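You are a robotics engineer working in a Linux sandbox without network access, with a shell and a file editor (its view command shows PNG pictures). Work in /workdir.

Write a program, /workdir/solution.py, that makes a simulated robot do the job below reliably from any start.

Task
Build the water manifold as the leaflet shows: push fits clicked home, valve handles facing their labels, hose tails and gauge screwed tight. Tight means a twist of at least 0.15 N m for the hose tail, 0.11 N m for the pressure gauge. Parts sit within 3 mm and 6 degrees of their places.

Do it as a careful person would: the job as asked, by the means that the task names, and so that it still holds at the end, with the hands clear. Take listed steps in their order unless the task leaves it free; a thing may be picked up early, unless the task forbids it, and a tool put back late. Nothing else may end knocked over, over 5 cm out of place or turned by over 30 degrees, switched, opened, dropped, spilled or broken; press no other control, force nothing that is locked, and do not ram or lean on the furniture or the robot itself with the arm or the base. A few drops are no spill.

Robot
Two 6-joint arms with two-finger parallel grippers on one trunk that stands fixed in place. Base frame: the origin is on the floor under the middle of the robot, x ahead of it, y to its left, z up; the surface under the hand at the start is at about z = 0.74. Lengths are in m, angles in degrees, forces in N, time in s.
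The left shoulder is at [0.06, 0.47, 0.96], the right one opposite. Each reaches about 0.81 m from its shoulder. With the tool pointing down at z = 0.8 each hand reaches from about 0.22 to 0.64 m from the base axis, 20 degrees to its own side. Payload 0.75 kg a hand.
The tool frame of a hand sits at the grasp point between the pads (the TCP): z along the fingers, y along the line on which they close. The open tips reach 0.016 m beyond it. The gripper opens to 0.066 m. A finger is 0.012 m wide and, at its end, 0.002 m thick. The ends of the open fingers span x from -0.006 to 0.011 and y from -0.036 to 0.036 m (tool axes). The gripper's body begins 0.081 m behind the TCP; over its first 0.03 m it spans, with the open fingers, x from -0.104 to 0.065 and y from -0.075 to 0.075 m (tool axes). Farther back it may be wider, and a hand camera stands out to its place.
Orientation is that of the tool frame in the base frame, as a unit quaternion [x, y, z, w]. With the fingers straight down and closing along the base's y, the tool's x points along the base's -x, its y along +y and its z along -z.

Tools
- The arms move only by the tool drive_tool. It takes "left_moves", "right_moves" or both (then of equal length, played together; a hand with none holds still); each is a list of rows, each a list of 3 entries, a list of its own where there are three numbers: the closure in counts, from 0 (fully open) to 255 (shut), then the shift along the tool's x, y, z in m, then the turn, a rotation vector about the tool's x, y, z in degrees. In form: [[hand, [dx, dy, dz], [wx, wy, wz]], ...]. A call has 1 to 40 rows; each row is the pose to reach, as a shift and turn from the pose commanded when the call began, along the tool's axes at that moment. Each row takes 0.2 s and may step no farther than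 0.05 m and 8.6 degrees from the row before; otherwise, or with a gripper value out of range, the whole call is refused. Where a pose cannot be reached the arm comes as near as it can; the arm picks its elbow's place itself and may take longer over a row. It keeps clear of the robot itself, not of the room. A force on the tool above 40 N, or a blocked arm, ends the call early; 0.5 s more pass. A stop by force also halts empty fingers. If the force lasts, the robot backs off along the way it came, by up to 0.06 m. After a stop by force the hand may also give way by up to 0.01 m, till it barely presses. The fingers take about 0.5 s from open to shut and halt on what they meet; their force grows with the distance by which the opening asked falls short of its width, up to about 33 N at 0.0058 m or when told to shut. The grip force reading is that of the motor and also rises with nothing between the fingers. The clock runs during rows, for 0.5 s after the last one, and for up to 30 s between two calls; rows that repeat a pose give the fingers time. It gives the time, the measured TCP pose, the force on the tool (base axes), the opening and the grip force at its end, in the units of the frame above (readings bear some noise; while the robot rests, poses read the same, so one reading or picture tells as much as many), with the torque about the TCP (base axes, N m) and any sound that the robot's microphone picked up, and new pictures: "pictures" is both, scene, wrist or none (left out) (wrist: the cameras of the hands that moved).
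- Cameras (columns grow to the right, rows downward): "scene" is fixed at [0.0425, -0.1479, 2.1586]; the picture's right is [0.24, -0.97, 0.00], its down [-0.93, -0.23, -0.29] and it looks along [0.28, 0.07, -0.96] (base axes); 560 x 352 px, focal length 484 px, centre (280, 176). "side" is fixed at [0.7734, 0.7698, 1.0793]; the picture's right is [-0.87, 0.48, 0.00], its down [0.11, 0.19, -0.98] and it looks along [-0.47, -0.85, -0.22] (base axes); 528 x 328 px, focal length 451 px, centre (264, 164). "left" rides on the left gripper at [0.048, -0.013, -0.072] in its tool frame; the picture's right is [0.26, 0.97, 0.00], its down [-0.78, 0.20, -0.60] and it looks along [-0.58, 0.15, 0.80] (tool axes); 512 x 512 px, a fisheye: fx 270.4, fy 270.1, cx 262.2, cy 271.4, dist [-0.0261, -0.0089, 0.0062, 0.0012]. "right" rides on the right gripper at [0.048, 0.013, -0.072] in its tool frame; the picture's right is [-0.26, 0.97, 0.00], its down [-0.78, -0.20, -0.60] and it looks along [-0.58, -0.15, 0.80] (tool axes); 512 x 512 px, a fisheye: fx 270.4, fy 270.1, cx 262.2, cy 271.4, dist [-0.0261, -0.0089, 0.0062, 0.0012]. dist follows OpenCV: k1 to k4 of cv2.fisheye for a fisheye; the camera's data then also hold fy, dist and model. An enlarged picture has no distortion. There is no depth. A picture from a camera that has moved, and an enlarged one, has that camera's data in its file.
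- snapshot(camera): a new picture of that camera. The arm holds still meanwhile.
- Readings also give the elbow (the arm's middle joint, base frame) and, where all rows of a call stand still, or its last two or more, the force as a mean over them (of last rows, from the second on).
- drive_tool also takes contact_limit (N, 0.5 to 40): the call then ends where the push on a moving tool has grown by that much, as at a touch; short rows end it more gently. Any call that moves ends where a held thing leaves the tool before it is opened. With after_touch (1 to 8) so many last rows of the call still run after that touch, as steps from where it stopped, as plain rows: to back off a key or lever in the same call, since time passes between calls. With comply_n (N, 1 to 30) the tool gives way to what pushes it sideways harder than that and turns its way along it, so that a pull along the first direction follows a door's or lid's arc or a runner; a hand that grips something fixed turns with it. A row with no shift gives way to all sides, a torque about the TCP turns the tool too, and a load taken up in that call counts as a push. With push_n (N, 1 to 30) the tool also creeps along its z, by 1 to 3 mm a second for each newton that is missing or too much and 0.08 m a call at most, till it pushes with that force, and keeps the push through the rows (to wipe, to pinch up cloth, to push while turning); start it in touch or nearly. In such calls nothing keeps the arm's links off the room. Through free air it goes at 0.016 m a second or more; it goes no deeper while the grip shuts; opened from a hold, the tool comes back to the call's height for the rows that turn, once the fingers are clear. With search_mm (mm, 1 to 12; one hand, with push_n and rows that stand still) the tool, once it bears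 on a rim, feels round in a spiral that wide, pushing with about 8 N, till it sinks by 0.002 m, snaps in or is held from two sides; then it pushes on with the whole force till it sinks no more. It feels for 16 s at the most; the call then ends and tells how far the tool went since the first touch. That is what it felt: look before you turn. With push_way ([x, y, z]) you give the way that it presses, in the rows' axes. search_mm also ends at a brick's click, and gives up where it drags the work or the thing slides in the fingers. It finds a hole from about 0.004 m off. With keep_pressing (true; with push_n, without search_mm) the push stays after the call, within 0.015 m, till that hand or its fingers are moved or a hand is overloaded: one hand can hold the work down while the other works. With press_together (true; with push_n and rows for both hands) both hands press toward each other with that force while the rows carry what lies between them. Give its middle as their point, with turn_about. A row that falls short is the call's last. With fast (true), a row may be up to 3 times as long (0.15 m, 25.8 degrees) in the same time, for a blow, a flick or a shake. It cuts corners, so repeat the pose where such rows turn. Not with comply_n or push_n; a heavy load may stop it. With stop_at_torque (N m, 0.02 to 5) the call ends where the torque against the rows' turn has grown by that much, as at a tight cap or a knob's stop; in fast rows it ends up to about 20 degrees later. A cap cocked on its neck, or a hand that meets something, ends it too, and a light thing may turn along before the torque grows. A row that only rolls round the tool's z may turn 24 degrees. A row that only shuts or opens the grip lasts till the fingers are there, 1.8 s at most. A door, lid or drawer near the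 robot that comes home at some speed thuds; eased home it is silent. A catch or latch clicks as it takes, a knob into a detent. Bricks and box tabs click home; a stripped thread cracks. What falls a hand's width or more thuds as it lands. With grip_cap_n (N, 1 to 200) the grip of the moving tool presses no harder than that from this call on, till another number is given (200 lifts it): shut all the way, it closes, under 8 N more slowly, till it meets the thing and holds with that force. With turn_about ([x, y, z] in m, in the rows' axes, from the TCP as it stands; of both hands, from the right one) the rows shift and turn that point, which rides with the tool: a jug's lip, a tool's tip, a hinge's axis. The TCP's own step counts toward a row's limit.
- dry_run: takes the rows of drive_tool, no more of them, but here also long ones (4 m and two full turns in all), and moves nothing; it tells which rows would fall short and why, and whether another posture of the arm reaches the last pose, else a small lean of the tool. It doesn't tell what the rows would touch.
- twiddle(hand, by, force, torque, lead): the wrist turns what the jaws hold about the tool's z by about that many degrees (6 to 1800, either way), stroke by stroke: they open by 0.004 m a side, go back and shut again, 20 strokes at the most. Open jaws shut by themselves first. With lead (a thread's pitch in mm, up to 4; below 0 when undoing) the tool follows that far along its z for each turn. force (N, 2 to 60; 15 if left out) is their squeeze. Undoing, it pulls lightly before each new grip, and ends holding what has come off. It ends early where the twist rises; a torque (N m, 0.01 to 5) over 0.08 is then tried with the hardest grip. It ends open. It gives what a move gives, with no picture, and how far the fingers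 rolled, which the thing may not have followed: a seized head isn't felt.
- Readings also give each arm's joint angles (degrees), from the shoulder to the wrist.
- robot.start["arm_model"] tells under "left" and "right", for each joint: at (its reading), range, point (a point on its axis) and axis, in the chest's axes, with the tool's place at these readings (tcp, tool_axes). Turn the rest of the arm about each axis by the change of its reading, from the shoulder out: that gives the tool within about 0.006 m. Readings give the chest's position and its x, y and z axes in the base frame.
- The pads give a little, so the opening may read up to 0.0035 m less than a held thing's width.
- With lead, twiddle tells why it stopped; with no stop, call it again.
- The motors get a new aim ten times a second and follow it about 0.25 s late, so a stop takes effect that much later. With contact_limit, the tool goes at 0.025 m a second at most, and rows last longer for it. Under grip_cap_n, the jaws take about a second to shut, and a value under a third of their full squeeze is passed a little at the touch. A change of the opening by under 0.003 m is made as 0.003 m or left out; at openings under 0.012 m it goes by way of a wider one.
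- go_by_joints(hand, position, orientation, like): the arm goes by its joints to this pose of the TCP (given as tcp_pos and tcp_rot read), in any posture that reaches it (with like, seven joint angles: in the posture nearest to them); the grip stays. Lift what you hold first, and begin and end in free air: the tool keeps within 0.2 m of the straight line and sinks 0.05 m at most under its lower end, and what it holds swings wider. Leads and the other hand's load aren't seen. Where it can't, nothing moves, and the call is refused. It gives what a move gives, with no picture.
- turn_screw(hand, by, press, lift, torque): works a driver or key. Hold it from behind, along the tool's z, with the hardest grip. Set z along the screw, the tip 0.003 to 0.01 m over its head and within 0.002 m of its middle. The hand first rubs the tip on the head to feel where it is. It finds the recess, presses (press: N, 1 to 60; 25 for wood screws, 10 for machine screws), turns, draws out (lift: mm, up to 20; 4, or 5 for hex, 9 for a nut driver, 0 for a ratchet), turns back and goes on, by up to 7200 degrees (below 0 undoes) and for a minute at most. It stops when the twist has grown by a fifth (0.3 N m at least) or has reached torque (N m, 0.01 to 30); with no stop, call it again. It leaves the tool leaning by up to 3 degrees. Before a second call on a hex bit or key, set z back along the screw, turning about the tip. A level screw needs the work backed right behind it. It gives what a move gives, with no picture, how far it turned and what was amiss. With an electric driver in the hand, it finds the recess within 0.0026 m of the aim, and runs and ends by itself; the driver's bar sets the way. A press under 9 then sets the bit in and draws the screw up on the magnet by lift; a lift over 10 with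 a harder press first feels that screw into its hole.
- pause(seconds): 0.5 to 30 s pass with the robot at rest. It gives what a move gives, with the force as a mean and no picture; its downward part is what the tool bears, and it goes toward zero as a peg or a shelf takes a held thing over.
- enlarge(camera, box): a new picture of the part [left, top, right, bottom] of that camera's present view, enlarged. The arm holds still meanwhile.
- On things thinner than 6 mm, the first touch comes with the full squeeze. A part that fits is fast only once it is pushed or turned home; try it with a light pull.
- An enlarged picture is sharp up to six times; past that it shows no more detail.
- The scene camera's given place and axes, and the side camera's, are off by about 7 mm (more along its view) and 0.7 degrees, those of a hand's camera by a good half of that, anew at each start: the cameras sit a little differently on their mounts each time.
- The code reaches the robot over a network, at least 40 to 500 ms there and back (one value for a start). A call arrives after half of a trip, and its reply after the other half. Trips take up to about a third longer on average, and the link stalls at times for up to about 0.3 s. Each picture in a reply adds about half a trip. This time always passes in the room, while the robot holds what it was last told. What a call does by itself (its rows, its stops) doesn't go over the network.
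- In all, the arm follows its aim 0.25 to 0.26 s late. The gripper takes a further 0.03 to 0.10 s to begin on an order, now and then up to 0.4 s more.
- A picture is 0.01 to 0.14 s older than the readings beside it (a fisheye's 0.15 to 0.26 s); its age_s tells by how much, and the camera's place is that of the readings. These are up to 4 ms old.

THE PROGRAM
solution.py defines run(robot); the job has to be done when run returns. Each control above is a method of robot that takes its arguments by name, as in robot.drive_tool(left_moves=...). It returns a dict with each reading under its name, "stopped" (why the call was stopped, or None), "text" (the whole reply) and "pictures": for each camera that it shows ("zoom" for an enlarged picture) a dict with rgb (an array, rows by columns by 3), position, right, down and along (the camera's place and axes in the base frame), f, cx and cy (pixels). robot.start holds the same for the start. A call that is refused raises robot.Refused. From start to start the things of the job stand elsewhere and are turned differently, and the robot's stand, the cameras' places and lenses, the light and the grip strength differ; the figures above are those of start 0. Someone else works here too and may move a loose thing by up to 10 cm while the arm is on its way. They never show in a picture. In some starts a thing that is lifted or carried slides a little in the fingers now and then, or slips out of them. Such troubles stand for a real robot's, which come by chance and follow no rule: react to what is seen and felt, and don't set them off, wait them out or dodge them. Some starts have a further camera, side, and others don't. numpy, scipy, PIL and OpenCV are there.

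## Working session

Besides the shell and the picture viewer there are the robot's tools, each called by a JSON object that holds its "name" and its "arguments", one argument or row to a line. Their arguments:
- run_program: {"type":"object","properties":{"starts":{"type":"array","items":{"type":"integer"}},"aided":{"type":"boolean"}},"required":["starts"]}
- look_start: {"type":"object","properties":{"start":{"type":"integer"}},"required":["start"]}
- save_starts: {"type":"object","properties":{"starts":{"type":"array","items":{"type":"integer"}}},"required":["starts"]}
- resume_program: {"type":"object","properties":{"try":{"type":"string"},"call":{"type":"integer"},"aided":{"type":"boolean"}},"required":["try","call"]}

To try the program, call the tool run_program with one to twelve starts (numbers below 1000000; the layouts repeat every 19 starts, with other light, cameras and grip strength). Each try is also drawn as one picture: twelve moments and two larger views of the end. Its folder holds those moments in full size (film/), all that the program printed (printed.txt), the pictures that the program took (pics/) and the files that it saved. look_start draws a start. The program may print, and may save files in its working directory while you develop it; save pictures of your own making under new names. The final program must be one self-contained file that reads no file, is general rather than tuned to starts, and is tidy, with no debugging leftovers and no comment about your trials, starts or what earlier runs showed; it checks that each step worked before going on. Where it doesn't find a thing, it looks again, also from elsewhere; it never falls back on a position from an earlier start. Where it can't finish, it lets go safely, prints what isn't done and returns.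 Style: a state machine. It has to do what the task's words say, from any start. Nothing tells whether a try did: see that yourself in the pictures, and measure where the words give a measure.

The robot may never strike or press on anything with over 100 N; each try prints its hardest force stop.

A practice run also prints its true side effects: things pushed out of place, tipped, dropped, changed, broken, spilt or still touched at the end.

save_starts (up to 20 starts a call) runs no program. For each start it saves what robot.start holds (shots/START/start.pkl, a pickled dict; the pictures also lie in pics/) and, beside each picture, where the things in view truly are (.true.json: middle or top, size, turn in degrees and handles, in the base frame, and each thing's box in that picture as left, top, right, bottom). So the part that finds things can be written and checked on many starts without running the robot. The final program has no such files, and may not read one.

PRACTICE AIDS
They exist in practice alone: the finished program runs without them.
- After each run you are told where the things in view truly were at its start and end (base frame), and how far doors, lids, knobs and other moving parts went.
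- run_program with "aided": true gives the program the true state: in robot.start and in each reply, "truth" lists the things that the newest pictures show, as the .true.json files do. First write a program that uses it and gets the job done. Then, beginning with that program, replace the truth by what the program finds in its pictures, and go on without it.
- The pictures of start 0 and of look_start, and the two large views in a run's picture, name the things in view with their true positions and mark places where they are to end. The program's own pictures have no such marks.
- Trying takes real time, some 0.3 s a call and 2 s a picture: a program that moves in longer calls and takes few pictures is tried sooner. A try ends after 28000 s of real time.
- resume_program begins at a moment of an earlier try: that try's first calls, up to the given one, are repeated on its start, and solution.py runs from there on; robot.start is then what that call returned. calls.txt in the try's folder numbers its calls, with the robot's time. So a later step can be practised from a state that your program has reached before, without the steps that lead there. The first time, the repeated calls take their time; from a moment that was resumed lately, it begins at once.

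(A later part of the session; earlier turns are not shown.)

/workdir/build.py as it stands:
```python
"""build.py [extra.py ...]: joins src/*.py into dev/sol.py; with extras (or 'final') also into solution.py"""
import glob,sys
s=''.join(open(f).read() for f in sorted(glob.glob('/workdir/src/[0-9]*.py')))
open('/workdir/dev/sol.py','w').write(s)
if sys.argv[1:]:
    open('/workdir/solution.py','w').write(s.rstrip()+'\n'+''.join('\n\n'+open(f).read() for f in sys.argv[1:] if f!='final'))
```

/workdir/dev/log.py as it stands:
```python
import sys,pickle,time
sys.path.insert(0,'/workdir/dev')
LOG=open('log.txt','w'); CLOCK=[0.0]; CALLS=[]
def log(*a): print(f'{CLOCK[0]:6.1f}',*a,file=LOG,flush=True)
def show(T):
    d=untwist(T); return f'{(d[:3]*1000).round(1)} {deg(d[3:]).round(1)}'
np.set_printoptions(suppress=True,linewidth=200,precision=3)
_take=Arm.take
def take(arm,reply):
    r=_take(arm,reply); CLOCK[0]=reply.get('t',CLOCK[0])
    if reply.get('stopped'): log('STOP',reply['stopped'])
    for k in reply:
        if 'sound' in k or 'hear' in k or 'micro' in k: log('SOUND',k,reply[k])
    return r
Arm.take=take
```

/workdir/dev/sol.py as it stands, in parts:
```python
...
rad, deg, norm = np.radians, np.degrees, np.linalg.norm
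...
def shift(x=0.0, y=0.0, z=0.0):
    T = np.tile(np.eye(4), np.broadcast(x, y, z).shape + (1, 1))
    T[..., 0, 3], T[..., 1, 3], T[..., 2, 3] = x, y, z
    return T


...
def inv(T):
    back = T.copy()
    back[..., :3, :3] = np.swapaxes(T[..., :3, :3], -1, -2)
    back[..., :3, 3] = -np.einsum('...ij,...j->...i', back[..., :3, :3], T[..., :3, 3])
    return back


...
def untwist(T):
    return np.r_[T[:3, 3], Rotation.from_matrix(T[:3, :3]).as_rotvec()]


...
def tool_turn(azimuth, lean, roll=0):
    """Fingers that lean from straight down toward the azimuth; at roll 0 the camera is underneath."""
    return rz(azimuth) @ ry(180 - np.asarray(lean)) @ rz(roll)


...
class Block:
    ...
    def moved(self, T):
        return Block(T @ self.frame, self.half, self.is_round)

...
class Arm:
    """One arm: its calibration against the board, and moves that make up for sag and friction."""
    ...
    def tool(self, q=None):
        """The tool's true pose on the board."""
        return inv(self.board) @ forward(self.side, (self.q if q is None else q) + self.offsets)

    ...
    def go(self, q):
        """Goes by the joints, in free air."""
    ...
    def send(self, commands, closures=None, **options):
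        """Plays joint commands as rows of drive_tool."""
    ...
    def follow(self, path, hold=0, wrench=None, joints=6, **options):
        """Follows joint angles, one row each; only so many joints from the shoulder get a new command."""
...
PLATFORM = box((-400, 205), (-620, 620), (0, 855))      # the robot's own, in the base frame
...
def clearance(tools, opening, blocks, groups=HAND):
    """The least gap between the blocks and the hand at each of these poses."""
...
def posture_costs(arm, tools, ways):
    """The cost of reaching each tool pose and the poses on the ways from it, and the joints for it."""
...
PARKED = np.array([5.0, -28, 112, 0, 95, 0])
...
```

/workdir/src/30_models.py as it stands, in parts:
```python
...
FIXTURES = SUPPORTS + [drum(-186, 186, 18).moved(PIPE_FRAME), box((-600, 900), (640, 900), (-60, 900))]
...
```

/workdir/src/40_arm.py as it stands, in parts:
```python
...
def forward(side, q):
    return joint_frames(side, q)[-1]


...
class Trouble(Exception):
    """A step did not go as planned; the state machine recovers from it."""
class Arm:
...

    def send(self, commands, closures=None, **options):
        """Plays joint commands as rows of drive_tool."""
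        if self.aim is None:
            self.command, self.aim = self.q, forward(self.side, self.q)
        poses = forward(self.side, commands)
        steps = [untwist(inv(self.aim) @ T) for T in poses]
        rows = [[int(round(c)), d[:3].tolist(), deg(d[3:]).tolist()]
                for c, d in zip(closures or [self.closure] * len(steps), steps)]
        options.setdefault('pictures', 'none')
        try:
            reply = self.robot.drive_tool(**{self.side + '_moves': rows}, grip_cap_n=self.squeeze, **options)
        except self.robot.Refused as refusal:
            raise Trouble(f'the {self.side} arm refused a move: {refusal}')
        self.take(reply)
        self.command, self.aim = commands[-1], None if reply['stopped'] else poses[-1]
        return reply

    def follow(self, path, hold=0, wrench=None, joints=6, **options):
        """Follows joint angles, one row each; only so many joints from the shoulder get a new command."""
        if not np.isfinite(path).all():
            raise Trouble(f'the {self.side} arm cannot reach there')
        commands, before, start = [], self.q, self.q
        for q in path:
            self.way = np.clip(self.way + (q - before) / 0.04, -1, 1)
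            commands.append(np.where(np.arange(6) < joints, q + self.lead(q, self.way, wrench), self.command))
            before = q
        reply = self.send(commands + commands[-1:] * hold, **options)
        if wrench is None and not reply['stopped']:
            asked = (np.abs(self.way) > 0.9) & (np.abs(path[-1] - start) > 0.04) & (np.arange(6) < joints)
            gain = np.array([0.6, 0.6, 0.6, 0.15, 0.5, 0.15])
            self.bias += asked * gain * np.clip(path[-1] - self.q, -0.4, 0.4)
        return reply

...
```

{"name": "run_program", "arguments": {
  "starts": [1,2,3],
  "aided": true
}}

```text
start 1: the program crashed; ended at 5 s after 12 calls; force stops 0; side effects: none; picture: runs/013_start1/film.png
truly, at the start (base frame, m): strainer washer middle [0.433, -0.122, 0.761], turned 92.0 degrees; strainer washer middle [0.389, -0.156, 0.761], turned -169.0 degrees; strainer washer middle [0.467, -0.354, 0.761], turned -105.0 degrees; short riser pipe middle [0.649, 0.407, 0.764], turned 91.0 degrees; red valve middle [0.566, 0.437, 0.756], turned 80.0 degrees; hose tail middle [0.324, 0.192, 0.759], turned 127.0 degrees; medium riser pipe middle [0.616, 0.349, 0.765], turned 92.0 degrees; blue valve middle [0.654, 0.216, 0.768], turned 66.0 degrees; hose tail middle [0.621, 0.103, 0.767], turned -86.0 degrees; long riser pipe middle [0.387, 0.163, 0.765], turned -128.0 degrees; yellow valve middle [0.415, 0.366, 0.768], turned -126.0 degrees; hose tail middle [0.364, -0.012, 0.767], turned -10.0 degrees; gauge adaptor middle [0.631, -0.204, 0.769], turned -153.0 degrees; pressure gauge middle [0.554, -0.365, 0.77], turned -170.0 degrees; manifold pipe middle [0.515, 0.01, 0.786], turned -90.0 degrees; manifold work board middle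 [0.495, 0.01, 0.752], turned -90.0 degrees
truly, at the end (base frame, m): strainer washer middle [0.433, -0.122, 0.761], turned 92.0 degrees; strainer washer middle [0.389, -0.156, 0.761], turned -169.0 degrees; strainer washer middle [0.467, -0.354, 0.761], turned -105.0 degrees; short riser pipe middle [0.649, 0.407, 0.764], turned 91.0 degrees; red valve middle [0.566, 0.437, 0.756], turned 80.0 degrees; hose tail middle [0.324, 0.192, 0.759], turned 127.0 degrees; medium riser pipe middle [0.616, 0.349, 0.765], turned 92.0 degrees; blue valve middle [0.654, 0.216, 0.768], turned 66.0 degrees; hose tail middle [0.621, 0.103, 0.767], turned -86.0 degrees; long riser pipe middle [0.387, 0.163, 0.765], turned -128.0 degrees; yellow valve middle [0.415, 0.366, 0.768], turned -126.0 degrees; hose tail middle [0.364, -0.012, 0.767], turned -10.0 degrees; gauge adaptor middle [0.631, -0.204, 0.769], turned -153.0 degrees; pressure gauge middle [0.554, -0.365, 0.77], turned -170.0 degrees
Traceback (most recent call last):
  File "solution.py", line 1458, in run
    t0=time.process_time(); arms,plan,H,G,TB=setup(robot); done={}
                                             ~~~~~^^^^^^^
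  File "solution.py", line 1396, in setup
    tr=rep['truth']; tr=tr['things'] if isinstance(tr,dict) else tr; TB=truth.true_board(tr); own={k.name:k for k in KINDS}
                                                                        ~~~~~~~~~~~~~~~~^^^^
  File "/workdir/dev/truth.py", line 7, in true_board
    c=[x for x in t if x['name']=='manifold pipe'][0]['centre']; return shift(c[0],c[1],0.74)
      ~~~~~~~~~~~~~~~~~~~~~~~~~~~~~~~~~~~~~~~~~~~~^^^
IndexError: list index out of range

start 2: the program crashed; ended at 5 s after 9 calls; force stops 0; side effects: none; picture: runs/013_start2/film.png
truly, at the start (base frame, m): strainer washer middle [0.593, -0.269, 0.761], turned 94.0 degrees; strainer washer middle [0.418, -0.4, 0.761], turned 114.0 degrees; strainer washer middle [0.354, -0.437, 0.761], turned 116.0 degrees; short riser pipe middle [0.564, 0.342, 0.764], turned 43.0 degrees; red valve middle [0.48, 0.325, 0.768], turned 5.0 degrees; hose tail middle [0.291, -0.122, 0.767], turned 136.0 degrees; medium riser pipe middle [0.477, 0.177, 0.788], turned 72.0 degrees; blue valve middle [0.357, 0.311, 0.768], turned 154.0 degrees; hose tail middle [0.383, -0.172, 0.767], turned -39.0 degrees; long riser pipe middle [0.361, -0.038, 0.765], turned 177.0 degrees; yellow valve middle [0.315, 0.223, 0.768], turned 5.0 degrees; hose tail middle [0.357, -0.223, 0.767], turned 119.0 degrees; gauge adaptor middle [0.392, -0.326, 0.774], turned -15.0 degrees; pressure gauge middle [0.649, -0.301, 0.758], turned -126.0 degrees; manifold pipe middle [0.465, -0.04, 0.786], turned -90.0 degrees; manifold work board middle [0.445, -0.04, 0.752], turned -90.0 degrees
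truly, at the end (base frame, m): strainer washer middle [0.593, -0.269, 0.761], turned 94.0 degrees; strainer washer middle [0.418, -0.4, 0.761], turned 114.0 degrees; strainer washer middle [0.354, -0.437, 0.761], turned 116.0 degrees; short riser pipe middle [0.564, 0.342, 0.764], turned 43.0 degrees; red valve middle [0.48, 0.325, 0.768], turned 5.0 degrees; hose tail middle [0.291, -0.122, 0.767], turned 136.0 degrees; medium riser pipe middle [0.477, 0.177, 0.788], turned 72.0 degrees; blue valve middle [0.357, 0.311, 0.768], turned 154.0 degrees; hose tail middle [0.383, -0.172, 0.767], turned -39.0 degrees; long riser pipe middle [0.361, -0.038, 0.765], turned 177.0 degrees; yellow valve middle [0.315, 0.223, 0.768], turned 5.0 degrees; hose tail middle [0.357, -0.223, 0.767], turned 119.0 degrees; gauge adaptor middle [0.392, -0.326, 0.774], turned -15.0 degrees; pressure gauge middle [0.649, -0.301, 0.758], turned -126.0 degrees
Traceback (most recent call last):
  File "solution.py", line 1458, in run
    t0=time.process_time(); arms,plan,H,G,TB=setup(robot); done={}
                                             ~~~~~^^^^^^^
  File "solution.py", line 1396, in setup
    tr=rep['truth']; tr=tr['things'] if isinstance(tr,dict) else tr; TB=truth.true_board(tr); own={k.name:k for k in KINDS}
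                                                                        ~~~~~~~~~~~~~~~~^^^^
  File "/workdir/dev/truth.py", line 7, in true_board
    c=[x for x in t if x['name']=='manifold pipe'][0]['centre']; return shift(c[0],c[1],0.74)
      ~~~~~~~~~~~~~~~~~~~~~~~~~~~~~~~~~~~~~~~~~~~~^^^
IndexError: list index out of range

start 3: the program crashed; ended at 9 s after 11 calls; force stops 0; side effects: none; picture: runs/013_start3/film.png
truly, at the start (base frame, m): strainer washer middle [0.423, -0.005, 0.761], turned 86.0 degrees; strainer washer middle [0.38, -0.211, 0.761], turned 147.0 degrees; strainer washer middle [0.381, -0.265, 0.761], turned 145.0 degrees; short riser pipe middle [0.552, 0.406, 0.765], turned -85.0 degrees; red valve middle [0.346, 0.393, 0.768], turned 85.0 degrees; hose tail middle [0.327, 0.295, 0.759], turned -100.0 degrees; medium riser pipe middle [0.504, 0.414, 0.788], turned 40.0 degrees; blue valve middle [0.391, 0.504, 0.768], turned -25.0 degrees; hose tail middle [0.323, -0.048, 0.762], turned 167.0 degrees; long riser pipe middle [0.529, 0.484, 0.764], turned -26.0 degrees; yellow valve middle [0.425, 0.4, 0.771], turned -107.0 degrees; hose tail middle [0.351, 0.057, 0.767], turned -133.0 degrees; gauge adaptor middle [0.37, -0.147, 0.769], turned 22.0 degrees; pressure gauge middle [0.524, -0.264, 0.77], turned -89.0 degrees; manifold pipe middle [0.515, 0.11, 0.786], turned -90.0 degrees; manifold work board middle [0.495, 0.11, 0.752], turned -90.0 degrees
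truly, at the end (base frame, m): strainer washer middle [0.423, -0.005, 0.761], turned 86.0 degrees; strainer washer middle [0.38, -0.211, 0.761], turned 147.0 degrees; strainer washer middle [0.381, -0.265, 0.761], turned 145.0 degrees; short riser pipe middle [0.552, 0.406, 0.765], turned -85.0 degrees; red valve middle [0.346, 0.393, 0.768], turned 85.0 degrees; hose tail middle [0.327, 0.295, 0.759], turned -100.0 degrees; medium riser pipe middle [0.504, 0.414, 0.788], turned 40.0 degrees; blue valve middle [0.391, 0.504, 0.768], turned -25.0 degrees; hose tail middle [0.323, -0.048, 0.762], turned 167.0 degrees; long riser pipe middle [0.529, 0.484, 0.764], turned -26.0 degrees; yellow valve middle [0.425, 0.4, 0.771], turned -107.0 degrees; hose tail middle [0.351, 0.057, 0.767], turned -133.0 degrees; gauge adaptor middle [0.37, -0.147, 0.769], turned 22.0 degrees; pressure gauge middle [0.524, -0.264, 0.77], turned -89.0 degrees
Traceback (most recent call last):
  File "solution.py", line 1458, in run
    t0=time.process_time(); arms,plan,H,G,TB=setup(robot); done={}
                                             ~~~~~^^^^^^^
  File "solution.py", line 1396, in setup
    tr=rep['truth']; tr=tr['things'] if isinstance(tr,dict) else tr; TB=truth.true_board(tr); own={k.name:k for k in KINDS}
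                                                                        ~~~~~~~~~~~~~~~~^^^^
  File "/workdir/dev/truth.py", line 7, in true_board
    c=[x for x in t if x['name']=='manifold pipe'][0]['centre']; return shift(c[0],c[1],0.74)
      ~~~~~~~~~~~~~~~~~~~~~~~~~~~~~~~~~~~~~~~~~~~~^^^
IndexError: list index out of range
```

```bash
cd /workdir && sed -i "s/    tr=rep\['truth'\]; tr=tr/    log(str(rep['truth'])[:600]); tr=robot.start['truth']; tr=tr/" dev/x2.py && python build.py dev/log.py dev/x2.py
```

```text
(no output)
```

{"name": "run_program", "arguments": {
  "starts": [1,2,3],
  "aided": true
}}

```text
start 1: the program crashed; ended at 45 s after 37 calls; force stops 0; side effects: manifold pipe1 is still touched; picture: runs/014_start1/film.png
truly, at the start (base frame, m): strainer washer middle [0.433, -0.122, 0.761], turned 92.0 degrees; strainer washer middle [0.389, -0.156, 0.761], turned -169.0 degrees; strainer washer middle [0.467, -0.354, 0.761], turned -105.0 degrees; short riser pipe middle [0.649, 0.407, 0.764], turned 91.0 degrees; red valve middle [0.566, 0.437, 0.756], turned 80.0 degrees; hose tail middle [0.324, 0.192, 0.759], turned 127.0 degrees; medium riser pipe middle [0.616, 0.349, 0.765], turned 92.0 degrees; blue valve middle [0.654, 0.216, 0.768], turned 66.0 degrees; hose tail middle [0.621, 0.103, 0.767], turned -86.0 degrees; long riser pipe middle [0.387, 0.163, 0.765], turned -128.0 degrees; yellow valve middle [0.415, 0.366, 0.768], turned -126.0 degrees; hose tail middle [0.364, -0.012, 0.767], turned -10.0 degrees; gauge adaptor middle [0.631, -0.204, 0.769], turned -153.0 degrees; pressure gauge middle [0.554, -0.365, 0.77], turned -170.0 degrees; manifold pipe middle [0.515, 0.01, 0.786], turned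 -90.0 degrees; manifold work board middle [0.495, 0.01, 0.752], turned -90.0 degrees
truly, at the end (base frame, m): strainer washer middle [0.433, -0.122, 0.761], turned 92.0 degrees; strainer washer middle [0.389, -0.156, 0.761], turned -169.0 degrees; strainer washer middle [0.467, -0.354, 0.761], turned -105.0 degrees; short riser pipe middle [0.649, 0.407, 0.764], turned 91.0 degrees; red valve middle [0.566, 0.437, 0.756], turned 80.0 degrees; hose tail middle [0.324, 0.192, 0.759], turned 127.0 degrees; medium riser pipe middle [0.615, 0.349, 0.81], turned 92.0 degrees; blue valve middle [0.654, 0.216, 0.768], turned 66.0 degrees; hose tail middle [0.621, 0.103, 0.767], turned -86.0 degrees; long riser pipe middle [0.387, 0.163, 0.765], turned -128.0 degrees; yellow valve middle [0.415, 0.366, 0.768], turned -126.0 degrees; hose tail middle [0.364, -0.012, 0.767], turned -10.0 degrees; gauge adaptor middle [0.631, -0.204, 0.769], turned -153.0 degrees; pressure gauge middle [0.554, -0.365, 0.77], turned -170.0 degrees; manifold pipe middle [0.515, 0.01, 0.786], turned -90.0 degrees; manifold work board middle [0.495, 0.01, 0.752], turned -90.0 degrees
Traceback (most recent call last):
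  File "solution.py", line 1481, in run
    truth.sheet([truth.draw(p['zoom'],[(p['solids'],p['T'],(0,255,0)),(*p['held'],(0,255,255))],p['others']) for p in PICS],4,'fits.png')
    ~~~~~~~~~~~^^^^^^^^^^^^^^^^^^^^^^^^^^^^^^^^^^^^^^^^^^^^^^^^^^^^^^^^^^^^^^^^^^^^^^^^^^^^^^^^^^^^^^^^^^^^^^^^^^^^^^^^^^^^^^^^^^^^^^^^^^
  File "/workdir/dev/truth.py", line 23, in sheet
    h=max(i.shape[0] for i in ims); w=max(i.shape[1] for i in ims)
ValueError: max() iterable argument is empty

start 2: the program crashed; ended at 43 s after 33 calls; force stops 0; side effects: manifold pipe0 is still touched; picture: runs/014_start2/film.png
truly, at the start (base frame, m): strainer washer middle [0.593, -0.269, 0.761], turned 94.0 degrees; strainer washer middle [0.418, -0.4, 0.761], turned 114.0 degrees; strainer washer middle [0.354, -0.437, 0.761], turned 116.0 degrees; short riser pipe middle [0.564, 0.342, 0.764], turned 43.0 degrees; red valve middle [0.48, 0.325, 0.768], turned 5.0 degrees; hose tail middle [0.291, -0.122, 0.767], turned 136.0 degrees; medium riser pipe middle [0.477, 0.177, 0.788], turned 72.0 degrees; blue valve middle [0.357, 0.311, 0.768], turned 154.0 degrees; hose tail middle [0.383, -0.172, 0.767], turned -39.0 degrees; long riser pipe middle [0.361, -0.038, 0.765], turned 177.0 degrees; yellow valve middle [0.315, 0.223, 0.768], turned 5.0 degrees; hose tail middle [0.357, -0.223, 0.767], turned 119.0 degrees; gauge adaptor middle [0.392, -0.326, 0.774], turned -15.0 degrees; pressure gauge middle [0.649, -0.301, 0.758], turned -126.0 degrees; manifold pipe middle [0.465, -0.04, 0.786], turned -90.0 degrees; manifold work board middle [0.445, -0.04, 0.752], turned -90.0 degrees
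truly, at the end (base frame, m): strainer washer middle [0.593, -0.269, 0.761], turned 94.0 degrees; strainer washer middle [0.418, -0.4, 0.761], turned 114.0 degrees; strainer washer middle [0.354, -0.437, 0.761], turned 116.0 degrees; short riser pipe middle [0.565, 0.341, 0.808], turned 44.0 degrees; red valve middle [0.48, 0.325, 0.768], turned 5.0 degrees; hose tail middle [0.291, -0.122, 0.767], turned 136.0 degrees; medium riser pipe middle [0.477, 0.177, 0.788], turned 72.0 degrees; blue valve middle [0.357, 0.311, 0.768], turned 154.0 degrees; hose tail middle [0.383, -0.172, 0.767], turned -39.0 degrees; long riser pipe middle [0.361, -0.038, 0.765], turned 177.0 degrees; yellow valve middle [0.315, 0.223, 0.768], turned 5.0 degrees; hose tail middle [0.357, -0.223, 0.767], turned 119.0 degrees; gauge adaptor middle [0.392, -0.326, 0.774], turned -15.0 degrees; pressure gauge middle [0.649, -0.301, 0.758], turned -126.0 degrees; water manifold leaflet middle [0.746, 0.055, 0.873], turned -89.0 degrees; manifold pipe middle [0.465, -0.04, 0.786], turned -90.0 degrees
Traceback (most recent call last):
  File "solution.py", line 1481, in run
    truth.sheet([truth.draw(p['zoom'],[(p['solids'],p['T'],(0,255,0)),(*p['held'],(0,255,255))],p['others']) for p in PICS],4,'fits.png')
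    ~~~~~~~~~~~^^^^^^^^^^^^^^^^^^^^^^^^^^^^^^^^^^^^^^^^^^^^^^^^^^^^^^^^^^^^^^^^^^^^^^^^^^^^^^^^^^^^^^^^^^^^^^^^^^^^^^^^^^^^^^^^^^^^^^^^^^
  File "/workdir/dev/truth.py", line 23, in sheet
    h=max(i.shape[0] for i in ims); w=max(i.shape[1] for i in ims)
ValueError: max() iterable argument is empty

start 3: the program ran to its end; ended at 153 s after 97 calls; force stops 0; side effects: manifold adaptor is still touched; picture: runs/014_start3/film.png
truly, at the start (base frame, m): strainer washer middle [0.423, -0.005, 0.761], turned 86.0 degrees; strainer washer middle [0.38, -0.211, 0.761], turned 147.0 degrees; strainer washer middle [0.381, -0.265, 0.761], turned 145.0 degrees; short riser pipe middle [0.552, 0.406, 0.765], turned -85.0 degrees; red valve middle [0.346, 0.393, 0.768], turned 85.0 degrees; hose tail middle [0.327, 0.295, 0.759], turned -100.0 degrees; medium riser pipe middle [0.504, 0.414, 0.788], turned 40.0 degrees; blue valve middle [0.391, 0.504, 0.768], turned -25.0 degrees; hose tail middle [0.323, -0.048, 0.762], turned 167.0 degrees; long riser pipe middle [0.529, 0.484, 0.764], turned -26.0 degrees; yellow valve middle [0.425, 0.4, 0.771], turned -107.0 degrees; hose tail middle [0.351, 0.057, 0.767], turned -133.0 degrees; gauge adaptor middle [0.37, -0.147, 0.769], turned 22.0 degrees; pressure gauge middle [0.524, -0.264, 0.77], turned -89.0 degrees; manifold pipe middle [0.515, 0.11, 0.786], turned -90.0 degrees; manifold work board middle [0.495, 0.11, 0.752], turned -90.0 degrees
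truly, at the end (base frame, m): strainer washer middle [0.423, -0.005, 0.761], turned 86.0 degrees; strainer washer middle [0.38, -0.211, 0.761], turned 147.0 degrees; strainer washer middle [0.381, -0.265, 0.761], turned 145.0 degrees; short riser pipe middle [0.552, 0.406, 0.765], turned -85.0 degrees; red valve middle [0.346, 0.393, 0.768], turned 85.0 degrees; hose tail middle [0.327, 0.295, 0.759], turned -101.0 degrees; medium riser pipe middle [0.357, 0.177, 0.765], turned -137.0 degrees; blue valve middle [0.391, 0.504, 0.768], turned -25.0 degrees; hose tail middle [0.322, -0.049, 0.762], turned 171.0 degrees; long riser pipe middle [0.521, 0.068, 0.854], turned 150.0 degrees; yellow valve middle [0.425, 0.4, 0.771], turned -107.0 degrees; hose tail middle [0.351, 0.057, 0.767], turned -133.0 degrees; gauge adaptor middle [0.371, -0.144, 0.813], turned 21.0 degrees; pressure gauge middle [0.524, -0.264, 0.77], turned -89.0 degrees; manifold work board middle [0.495, 0.11, 0.752], turned -90.0 degrees; manifold pipe middle [0.516, 0.11, 0.786], turned -90.0 degrees
```

```bash
cd /workdir/runs && for s in 1 2 3; do cut -c1-420 014_start$s/log.txt; echo; done
```

```text
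   3.5 [{'name': 'strainer washer', 'centre': [0.433, -0.122, 0.761], 'size': [0.024, 0.024, 0.018], 'yaw': 92.0, 'tilt': 0, 'foot_top_z': [0.752, 0.77]}, {'name': 'strainer washer', 'centre': [0.389, -0.156, 0.761], 'size': [0.024, 0.024, 0.018], 'yaw': -169.0, 'tilt': 0, 'foot_top_z': [0.752, 0.77]}, {'name': 'strainer washer', 'centre': [0.467, -0.354, 0.761], 'size': [0.024, 0.024, 0.018], 'yaw': -105.0, 'tilt': 
  17.0 left [ 0.21 -0.68  0.54 -2.06  0.91  3.42] [-0.93  8.89  2.07]
  28.8 right [ 0.37 -0.11  0.15 -0.97 -1.25 -3.08] [1.31 0.4  1.31]
  30.8 == red riser 2.8261433 left True
  30.8 TROUBLE no free path for the left arm
  33.4 == blue riser 2.656467 left True
  38.2 locate blue riser 0.95 [-0.1 -1.2  0.6] [-1.9 -0.3  0.3]
  42.3 pick blue riser left miss [ 0.1  0.2 -1. ] width 0.025 0.0238 32.7 [ 1.  -0.1  0.7] [-0.   0.3  0.1]
  43.9 held blue riser 0.91 246 [ 0.1  0.2 -0.3] [-0.  -0.1 -0.3]
  43.9 TROUBLE the left arm refused a move: it found no way there; nothing moved
  43.9 cpu 5.884338396

   3.5 [{'name': 'strainer washer', 'centre': [0.593, -0.269, 0.761], 'size': [0.024, 0.024, 0.018], 'yaw': 94.0, 'tilt': 0, 'foot_top_z': [0.752, 0.77]}, {'name': 'strainer washer', 'centre': [0.418, -0.4, 0.761], 'size': [0.024, 0.024, 0.018], 'yaw': 114.0, 'tilt': 0, 'foot_top_z': [0.752, 0.77]}, {'name': 'strainer washer', 'centre': [0.354, -0.437, 0.761], 'size': [0.024, 0.024, 0.018], 'yaw': 116.0, 'tilt': 0, '
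  16.2 left [-0.09 -0.75  0.36 -0.03  0.24  3.87] [-0.19  3.72  2.91]
  28.8 right [ 0.42 -0.4   0.17  0.95  0.4  -0.77] [-6.2   4.19  0.58]
  30.9 == red riser 2.4453104 left True
  35.1 locate red riser 0.81 [ 0.8 -0.5  2.2] [-2.5  3.2 -0.2]
  40.1 pick red riser left miss [-0.1  0.   0.8] width 0.025 0.0232 33.1 [-0.6  0.4  0.1] [-0.1 -0.2 -0. ]
  42.0 held red riser 0.87 258 [ 0.6  0.2 -0.6] [-0.   0.9 -0.7]
  42.0 TROUBLE the left arm refused a move: it found no way there; nothing moved
  42.0 cpu 4.684999722000001

   3.8 [{'name': 'strainer washer', 'centre': [0.423, -0.005, 0.761], 'size': [0.024, 0.024, 0.018], 'yaw': 86.0, 'tilt': 0, 'foot_top_z': [0.752, 0.77]}, {'name': 'strainer washer', 'centre': [0.38, -0.211, 0.761], 'size': [0.024, 0.024, 0.018], 'yaw': 147.0, 'tilt': 0, 'foot_top_z': [0.752, 0.77]}, {'name': 'strainer washer', 'centre': [0.381, -0.265, 0.761], 'size': [0.024, 0.024, 0.018], 'yaw': 145.0, 'tilt': 0, 
  21.2 left [ 0.18 -0.33  0.2  -2.42 -1.02 -1.84] [5.52 7.   1.3 ]
  34.2 right [ 0.26 -0.34  0.55  0.15  0.29 -4.26] [-5.71  2.28  0.67]
  36.6 == red riser 5.163539 left True
  36.6 TROUBLE no free path for the left arm
  39.6 == blue riser 0.73224396 left True
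  44.9 locate blue riser 0.77 [0.9 1.4 0.2] [ 0.2 -0.1  1.4]
  50.1 pick blue riser left miss [ 0.1  0.7 -0.9] width 0.025 0.0231 33.1 [-0.   1.   0.4] [-0.   0.1 -0. ]
  52.0 held blue riser 0.8 177 [0.8 0.2 0.2] [-0.   0.   0.1]
  57.4 held blue riser 0.93 176 [ 0.   0.1 -0. ] [ 0.1  0.1 -0.1]
  57.4 socket 0.8 99 [-0.1  0.6  1. ] [0. 0. 0.]
  57.4     hover [-0.4  0.4 25.8] [0.  0.3 0.2] F [0.6 0.1 1.5] T [-0.02  0.02 -0.13] dq [ 0.15 -0.31 -0.09  0.6  -0.12 -0.65] open 0.0231
  59.9     near [ 0.1 -0.1 21.7] [-0.1 -0.1  0. ] F [0.6 0.2 2.7] T [-0.03  0.01 -0.07] dq [ 0.17 -0.25 -0.09  0.29 -0.17 -0.2 ] open 0.0231
  64.0     settled [-1.   0.3 18.7] [0.1 0.3 0.1] F [ 3.5 -1.9 -2.4] T [ 0.03 -0.06  0.12] dq [-0.18 -2.01 -0.03  0.36 -0.08 -0.33] open 0.0231
  82.5 t: 82.5
left_tcp_pos: [0.5356, 0.1551, 0.8741]
left_tcp_rot: [0.431, 0.782, -0.237, 0.382]
left_ft_force: [0.8, 0.7, 10.4]
left_mean force: [-0.11, 0.67, 8.59]
left_ft_torque: [0.05, 0.04, -0.15]
left_opening: 0.0231
left_finger_force: 32.5
left_joint angles: [23.8, 30.8, 0.0, 99.4, 85.0, 28.8, -105.5]
left_elbow: [0.247, 0.387, 1.187]
right_tcp_pos: [0.271, -0.4533, 1.0845]
right_tcp_rot: [-0.042, 0.999, -0.003, 0.007]
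right_ft_force: [1.0, 0.4, 0.4]
right_mean force: [0.82, 0.08, 0.11]
right_ft_torque: [0.02, -0.03, -0.02]
right_opening: 0.0659
right_finger_force: 0.1
right_joint angles: [5.0, -28.2, 0.0, 112.1, -0.4, 95.3, 0.1]
right_elbow: [-0.0288, -0.478, 1.2519]
left joints allow a turn about the tool's z of: [70.0, -280.0]
the left tool went since the first touch: [-0.0013, 0.0004, -0.0028]
chest position: [-0.0002, -0.0, 0.96]
chest axes: [[1.0, 0.0, 0.0002], [0.0, 1.0, 0.0], [-0.0002, 0.0, 1.0]]
  82.5     searched [ 3.2 -2.1 16.5] [-1.3 -2.  -1.8] F [-0.1  0.7  8.6] T [ 0.05  0.04 -0.15] dq [ 0.46 -2.96 -0.31 -6.35 -1.53  8.8 ] open 0.0231
  83.5     relaxed [ 2.5 -1.7 16.6] [-1.1 -2.1 -2.2] F [ 3.9 -1.7 -0.6] T [-0.03 -0.11  0.15] dq [-0.17 -1.88 -0.11  0.68 -0.23 -0.11] open 0.0231
  86.9 locate blue riser 0.1 [-0.2  0.2 -5.9] [ 3.9  3.  -1.7]
  86.9 TROUBLE the blue riser is not where it was seen
  91.5 == yellow riser 2.3645554 left True
  95.8 locate yellow riser 0.78 [ 0.9 -0.1  1.6] [-0.7  0.2 -1.7]
 100.8 pick yellow riser left miss [-0.7 -0.3 -0.4] width 0.025 0.0232 32.8 [0.6 0.6 0.6] [-0.  0. -0.]
 102.6 held yellow riser 0.71 173 [-0.9  0.4 -0. ] [-0.2  0.1 -0.8]
 110.9 held yellow riser 0.95 116 [-0.1 -0.2  0.4] [0.1 1.  0.2]
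 110.9 socket 0.89 87 [-0.8 -0.2  0. ] [ 0. -0. -0.]
 110.9     hover [ 0.5  0.4 26.4] [0.4 0.9 0.1] F [-2.5  3.7  1.5] T [-0.03  0.13 -0.05] dq [-0.14 -0.54 -0.58 -0.46  0.2   0.36] open 0.0232
 113.3     near [-0.7 -0.2 21.4] [ 0.   0.3 -0.2] F [ 0.4 -0.6  1. ] T [-0.02  0.09 -0.04] dq [ 0.2  -0.21 -0.11 -0.62  0.64  0.37] open 0.0232
 117.4     settled [-0.1 -1.5 19.8] [-0.  -0.  -0.2] F [-2.1  4.8  2.3] T [-0.01  0.07 -0.1 ] dq [ 0.11 -0.39 -0.65 -0.46  0.35  0.18] open 0.0232
 118.4     depth 0.002 [ 0.3 -0.4 17.4] [-0.1 -0.3  0. ] F [-2.6  3.9  3.5] T [-0.04  0.12 -0.03] dq [-0.15 -0.31 -0.49 -0.43  0.26  0.16] open 0.0232
 119.6     depth 0.005 [ 0.9 -0.9 17. ] [ 0.2 -0.5  0. ] F [-5.9  5.1  5.4] T [0.13 0.04 0.05] dq [-0.25 -0.2  -0.46 -0.21 -0.4   0.73] open 0.0232
 120.7     depth 0.009 [ 1.3 -1.  17.1] [ 0.5 -0.7 -0.1] F [-4.   2.2 10.2] T [ 0.1   0.22 -0.04] dq [-0.23  0.31  0.4   0.01 -0.51  1.25] open 0.0232
 121.7     depth 0.013 [ 0.1 -0.3  2.3] [-0.1  0.4 -0.2] F [0.1 0.2 4.4] T [-0.06 -0.11  0.02] dq [-0.13 -0.16 -0.18 -0.    0.06  0.18] open 0.0232
 122.7     depth 0.018000000000000002 [ 0.3 -0.6  2.2] [ 0.  -0.1 -0.3] F [-2.8  3.7  5.1] T [ 0.02  0.06 -0.08] dq [ 0.15  0.17 -0.67 -0.23  0.37  0.37] open 0.0232
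 123.9     push 5 [ 0.5 -0.7  2.2] [ 0.1 -0.4 -0.1] F [-3.3  4.4  4.9] T [ 0.    0.12 -0.13] dq [ 0.11 -0.04 -0.71 -0.11  0.36  0.36] open 0.0232
 125.1     push 10 [ 0.5 -0.7  2.2] [ 0.1 -0.4 -0.1] F [-3.2  4.5  4.3] T [ 0.05  0.13 -0.1 ] dq [-0.02 -0.22 -0.32 -0.6   0.18  0.42] open 0.0232
 126.3     push 15 [ 0.6 -0.6  2.3] [ 0.1 -0.5 -0.1] F [-2.4  1.9  2.5] T [-0.06  0.11 -0.05] dq [-0.16 -0.4  -0.18 -0.96  0.36  0.39] open 0.0232
 127.5     push 20 [ 0.6 -0.5  2.6] [ 0.5 -0.7 -0.1] F [-3.6  2.2  1. ] T [-0.01  0.2  -0.04] dq [-0.28 -0.67 -0.28 -1.19  0.4   0.62] open 0.0232
 128.7     push 26 [ 7.5 -6.4 36.8] [-1.8 -3.5 -0.5] F [ 2.9 -3.9 -3.4] T [-0.05  0.07  0.02] dq [-0.02 -1.96 -0.62 -0.27  0.32  0.04] open 0.0232
 129.9     push 32 [ 5.6 -3.3 19.4] [ 0.4 -3.2 -0.9] F [-1.3  4.   4.1] T [-0.09  0.06 -0.06] dq [ 0.26 -0.1  -0.77  0.02  0.12 -0.3 ] open 0.0232
 130.9     relaxed [ 5.7 -3.4 19.4] [ 0.7 -3.4 -0.8] F [-2.3  2.4  4. ] T [0.   0.05 0.03] dq [ 0.09 -0.09  0.37  0.09 -0.31  0.11] open 0.0232
 134.3 locate yellow riser 0.3 [ 4.1  6.6 -2.1] [-2.8  0.3 -1.8]
 134.3 TROUBLE the yellow riser is not where it was seen
 139.3 == gauge adaptor 2.02556 right True
 143.3 locate gauge adaptor 0.98 [0.2 0.6 0.5] [0.7 0.2 0.2]
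 149.9 pick gauge adaptor right miss [-0.4 -0.   1.1] width 0.0334 0.0321 32.8 [-0.9 -1.2 -0.5] [ 0.3  0.  -0.1]
 151.9 held gauge adaptor 0.94 276 [ 0.7 -0.1 -0.5] [-0.1  0.2  0.6]
 151.9 TROUBLE the right arm refused a move: it found no way there; nothing moved
 151.9 cpu 10.325415215
```

View /workdir/runs/014_start3/film.png

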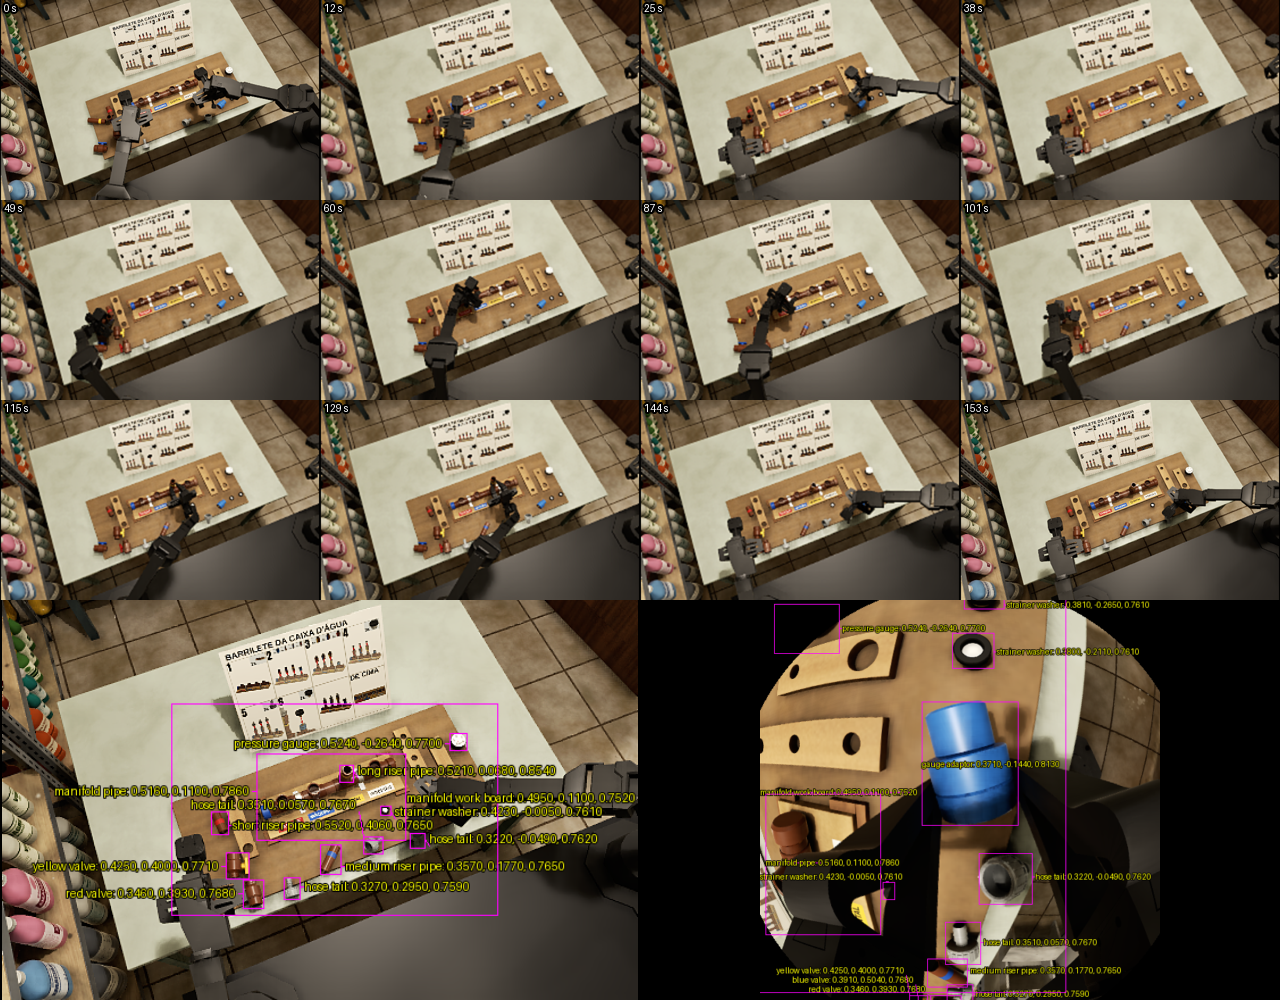

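```bash
cd /workdir && cat > dev/x3.py <<'E'
def run(robot):
    a=Arm(robot,'left',shift(0.49,0,0.74)); b=Arm(robot,'right',shift(0.49,0,0.74)); b.go(PARKED); out=[]
    step=np.array([0.03,0.1,0.06,0.08,0.06,0.08])
    for q0 in (np.array([40.,40,70,30,40,-40]),np.array([20.,25,100,80,35,-90])):
        a.go(q0-[2,2,2,2,2,2]); a.follow([q0]); c=a.command.copy(); rec=[]
        for s in [1]*6+[-1]*24+[1]*24:
            c=c+s*step; r=a.send([c]); rec.append(np.r_[c,a.q,r['left_ft_force'],r['left_ft_torque']])
        for k in range(3): r=a.take(robot.pause(seconds=1+k*2)); rec.append(np.r_[c,a.q,r['left_ft_force'],r['left_ft_torque']])
        out.append(np.array(rec))
    pickle.dump(out,open('fric.pkl','wb'))
    rng=np.random.default_rng(int(robot.start['left_tcp_pos'][0]*1e4)); res=[]
    for k in range(45):
        while True:
            T=shift(rng.uniform(-0.15,0.05),rng.uniform(-0.05,0.4),rng.uniform(0.14,0.22))@tool_turn(rng.uniform(-130,100),rng.uniform(0,90),rng.choice([0,180]))
            c,q=posture_costs(a,T[None],())
            if c[0]<3 and clearance(T[None],0.066,FIXTURES+[PLATFORM.moved(inv(a.board))])[0]>0.025:
                tcp=a.tool(a.q+np.linspace(0,1,25)[:,None]*(q[0]-a.q))[:,:3,3]
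                if tcp[:,2].min()>0.12 and tcp[:,0].max()<0.12: break
        t=np.linspace(0,1,25)[:,None]; q0=a.q.copy(); dev=norm(tcp-tcp[0]-t*(tcp[-1]-tcp[0]),axis=1).max(); sink=min(tcp[0,2],tcp[-1,2])-tcp[:,2].min(); t0=CLOCK[0]
        try: a.go(q[0]); ok='ok %.1f'%(CLOCK[0]-t0)
        except Trouble as e: ok=str(e)[-40:]
        log(q0.round(),q[0].round(),round(dev,3),round(sink,3),ok)
E
python build.py dev/log.py dev/x3.py
```

```text
(no output)
```

{"name": "run_program", "arguments": {
  "starts": [2,3]
}}

```text
start 2: the program crashed; ended at 4 s after 3 calls; force stops 0; side effects: none; picture: runs/015_start2/film.png
truly, at the start (base frame, m): strainer washer middle [0.593, -0.269, 0.761], turned 94.0 degrees; strainer washer middle [0.418, -0.4, 0.761], turned 114.0 degrees; strainer washer middle [0.354, -0.437, 0.761], turned 116.0 degrees; short riser pipe middle [0.564, 0.342, 0.764], turned 43.0 degrees; red valve middle [0.48, 0.325, 0.768], turned 5.0 degrees; hose tail middle [0.291, -0.122, 0.767], turned 136.0 degrees; medium riser pipe middle [0.477, 0.177, 0.788], turned 72.0 degrees; blue valve middle [0.357, 0.311, 0.768], turned 154.0 degrees; hose tail middle [0.383, -0.172, 0.767], turned -39.0 degrees; long riser pipe middle [0.361, -0.038, 0.765], turned 177.0 degrees; yellow valve middle [0.315, 0.223, 0.768], turned 5.0 degrees; hose tail middle [0.357, -0.223, 0.767], turned 119.0 degrees; gauge adaptor middle [0.392, -0.326, 0.774], turned -15.0 degrees; pressure gauge middle [0.649, -0.301, 0.758], turned -126.0 degrees; manifold pipe middle [0.465, -0.04, 0.786], turned -90.0 degrees; manifold work board middle [0.445, -0.04, 0.752], turned -90.0 degrees
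truly, at the end (base frame, m): strainer washer middle [0.593, -0.269, 0.761], turned 94.0 degrees; strainer washer middle [0.418, -0.4, 0.761], turned 114.0 degrees; strainer washer middle [0.354, -0.437, 0.761], turned 116.0 degrees; short riser pipe middle [0.564, 0.342, 0.764], turned 43.0 degrees; red valve middle [0.48, 0.325, 0.768], turned 5.0 degrees; hose tail middle [0.291, -0.122, 0.767], turned 136.0 degrees; medium riser pipe middle [0.477, 0.177, 0.788], turned 72.0 degrees; blue valve middle [0.357, 0.311, 0.768], turned 154.0 degrees; hose tail middle [0.383, -0.172, 0.767], turned -39.0 degrees; long riser pipe middle [0.361, -0.038, 0.765], turned 177.0 degrees; yellow valve middle [0.315, 0.223, 0.768], turned 5.0 degrees; hose tail middle [0.357, -0.223, 0.767], turned 119.0 degrees; gauge adaptor middle [0.392, -0.326, 0.774], turned -15.0 degrees; pressure gauge middle [0.649, -0.301, 0.758], turned -126.0 degrees; manifold pipe middle [0.465, -0.04, 0.786], turned -90.0 degrees; manifold work board middle [0.445, -0.04, 0.752], turned -90.0 degrees
Traceback (most recent call last):
  File "solution.py", line 800, in send
    reply = self.robot.drive_tool(**{self.side + '_moves': rows}, grip_cap_n=self.squeeze, **options)
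Refused: row 1 steps farther than a row can; nothing moved

During handling of the above exception, another exception occurred:

Traceback (most recent call last):
  File "solution.py", line 1393, in run
    a.go(q0-[2,2,2,2,2,2]); a.follow([q0]); c=a.command.copy(); rec=[]
                            ~~~~~~~~^^^^^^
  File "solution.py", line 816, in follow
    reply = self.send(commands + commands[-1:] * hold, **options)
  File "solution.py", line 802, in send
    raise Trouble(f'the {self.side} arm refused a move: {refusal}')
<run_path>.Trouble: the left arm refused a move: row 1 steps farther than a row can; nothing moved

start 3: the program crashed; ended at 5 s after 3 calls; force stops 0; side effects: none; picture: runs/015_start3/film.png
truly, at the start (base frame, m): strainer washer middle [0.423, -0.005, 0.761], turned 86.0 degrees; strainer washer middle [0.38, -0.211, 0.761], turned 147.0 degrees; strainer washer middle [0.381, -0.265, 0.761], turned 145.0 degrees; short riser pipe middle [0.552, 0.406, 0.765], turned -85.0 degrees; red valve middle [0.346, 0.393, 0.768], turned 85.0 degrees; hose tail middle [0.327, 0.295, 0.759], turned -100.0 degrees; medium riser pipe middle [0.504, 0.414, 0.788], turned 40.0 degrees; blue valve middle [0.391, 0.504, 0.768], turned -25.0 degrees; hose tail middle [0.323, -0.048, 0.762], turned 167.0 degrees; long riser pipe middle [0.529, 0.484, 0.764], turned -26.0 degrees; yellow valve middle [0.425, 0.4, 0.771], turned -107.0 degrees; hose tail middle [0.351, 0.057, 0.767], turned -133.0 degrees; gauge adaptor middle [0.37, -0.147, 0.769], turned 22.0 degrees; pressure gauge middle [0.524, -0.264, 0.77], turned -89.0 degrees; manifold pipe middle [0.515, 0.11, 0.786], turned -90.0 degrees; manifold work board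 middle [0.495, 0.11, 0.752], turned -90.0 degrees
truly, at the end (base frame, m): strainer washer middle [0.423, -0.005, 0.761], turned 86.0 degrees; strainer washer middle [0.38, -0.211, 0.761], turned 147.0 degrees; strainer washer middle [0.381, -0.265, 0.761], turned 145.0 degrees; short riser pipe middle [0.552, 0.406, 0.765], turned -85.0 degrees; red valve middle [0.346, 0.393, 0.768], turned 85.0 degrees; hose tail middle [0.327, 0.295, 0.759], turned -100.0 degrees; medium riser pipe middle [0.504, 0.414, 0.788], turned 40.0 degrees; blue valve middle [0.391, 0.504, 0.768], turned -25.0 degrees; hose tail middle [0.323, -0.048, 0.762], turned 167.0 degrees; long riser pipe middle [0.529, 0.484, 0.764], turned -26.0 degrees; yellow valve middle [0.425, 0.4, 0.771], turned -107.0 degrees; hose tail middle [0.351, 0.057, 0.767], turned -133.0 degrees; gauge adaptor middle [0.37, -0.147, 0.769], turned 22.0 degrees; pressure gauge middle [0.524, -0.264, 0.77], turned -89.0 degrees; manifold pipe middle [0.515, 0.11, 0.786], turned -90.0 degrees; manifold work board middle [0.495, 0.11, 0.752], turned -90.0 degrees
Traceback (most recent call last):
  File "solution.py", line 800, in send
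    reply = self.robot.drive_tool(**{self.side + '_moves': rows}, grip_cap_n=self.squeeze, **options)
Refused: row 1 steps farther than a row can; nothing moved

During handling of the above exception, another exception occurred:

Traceback (most recent call last):
  File "solution.py", line 1393, in run
    a.go(q0-[2,2,2,2,2,2]); a.follow([q0]); c=a.command.copy(); rec=[]
                            ~~~~~~~~^^^^^^
  File "solution.py", line 816, in follow
    reply = self.send(commands + commands[-1:] * hold, **options)
  File "solution.py", line 802, in send
    raise Trouble(f'the {self.side} arm refused a move: {refusal}')
<run_path>.Trouble: the left arm refused a move: row 1 steps farther than a row can; nothing moved
```

```bash
cd /workdir && python - <<'E'
s=open('src/40_arm.py').read()
a=s.index("    def send("); b=s.index("    def follow(")
s=s[:a]+'''    def send(self, commands, **options):
        """Plays joint commands as rows of drive_tool, with more rows between those too far apart."""
        if self.aim is None:
            self.command, self.aim = self.q, forward(self.side, self.q)
        rows, back = [], inv(self.aim)
        for before, command in zip([self.command] + list(commands), commands):
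            d = untwist(inv(forward(self.side, before)) @ forward(self.side, command))
            n = 1 + int(max(norm(d[:3]) / 0.04, deg(norm(d[3:])) / 7.5))
            for T in forward(self.side, np.linspace(before, command, n + 1)[1:]):
                d = untwist(back @ T)
                rows.append([self.closure, d[:3].tolist(), deg(d[3:]).tolist()])
        options.setdefault('pictures', 'none')
        try:
            reply = self.robot.drive_tool(**{self.side + '_moves': rows}, grip_cap_n=self.squeeze, **options)
        except self.robot.Refused as refusal:
            raise Trouble(f'the {self.side} arm refused a move: {refusal}')
        self.take(reply)
        self.command, self.aim = commands[-1], None if reply['stopped'] else T
        return reply

'''+s[b:]
open('src/40_arm.py','w').write(s)
E
python build.py dev/log.py dev/x3.py
```

```text
(no output)
```

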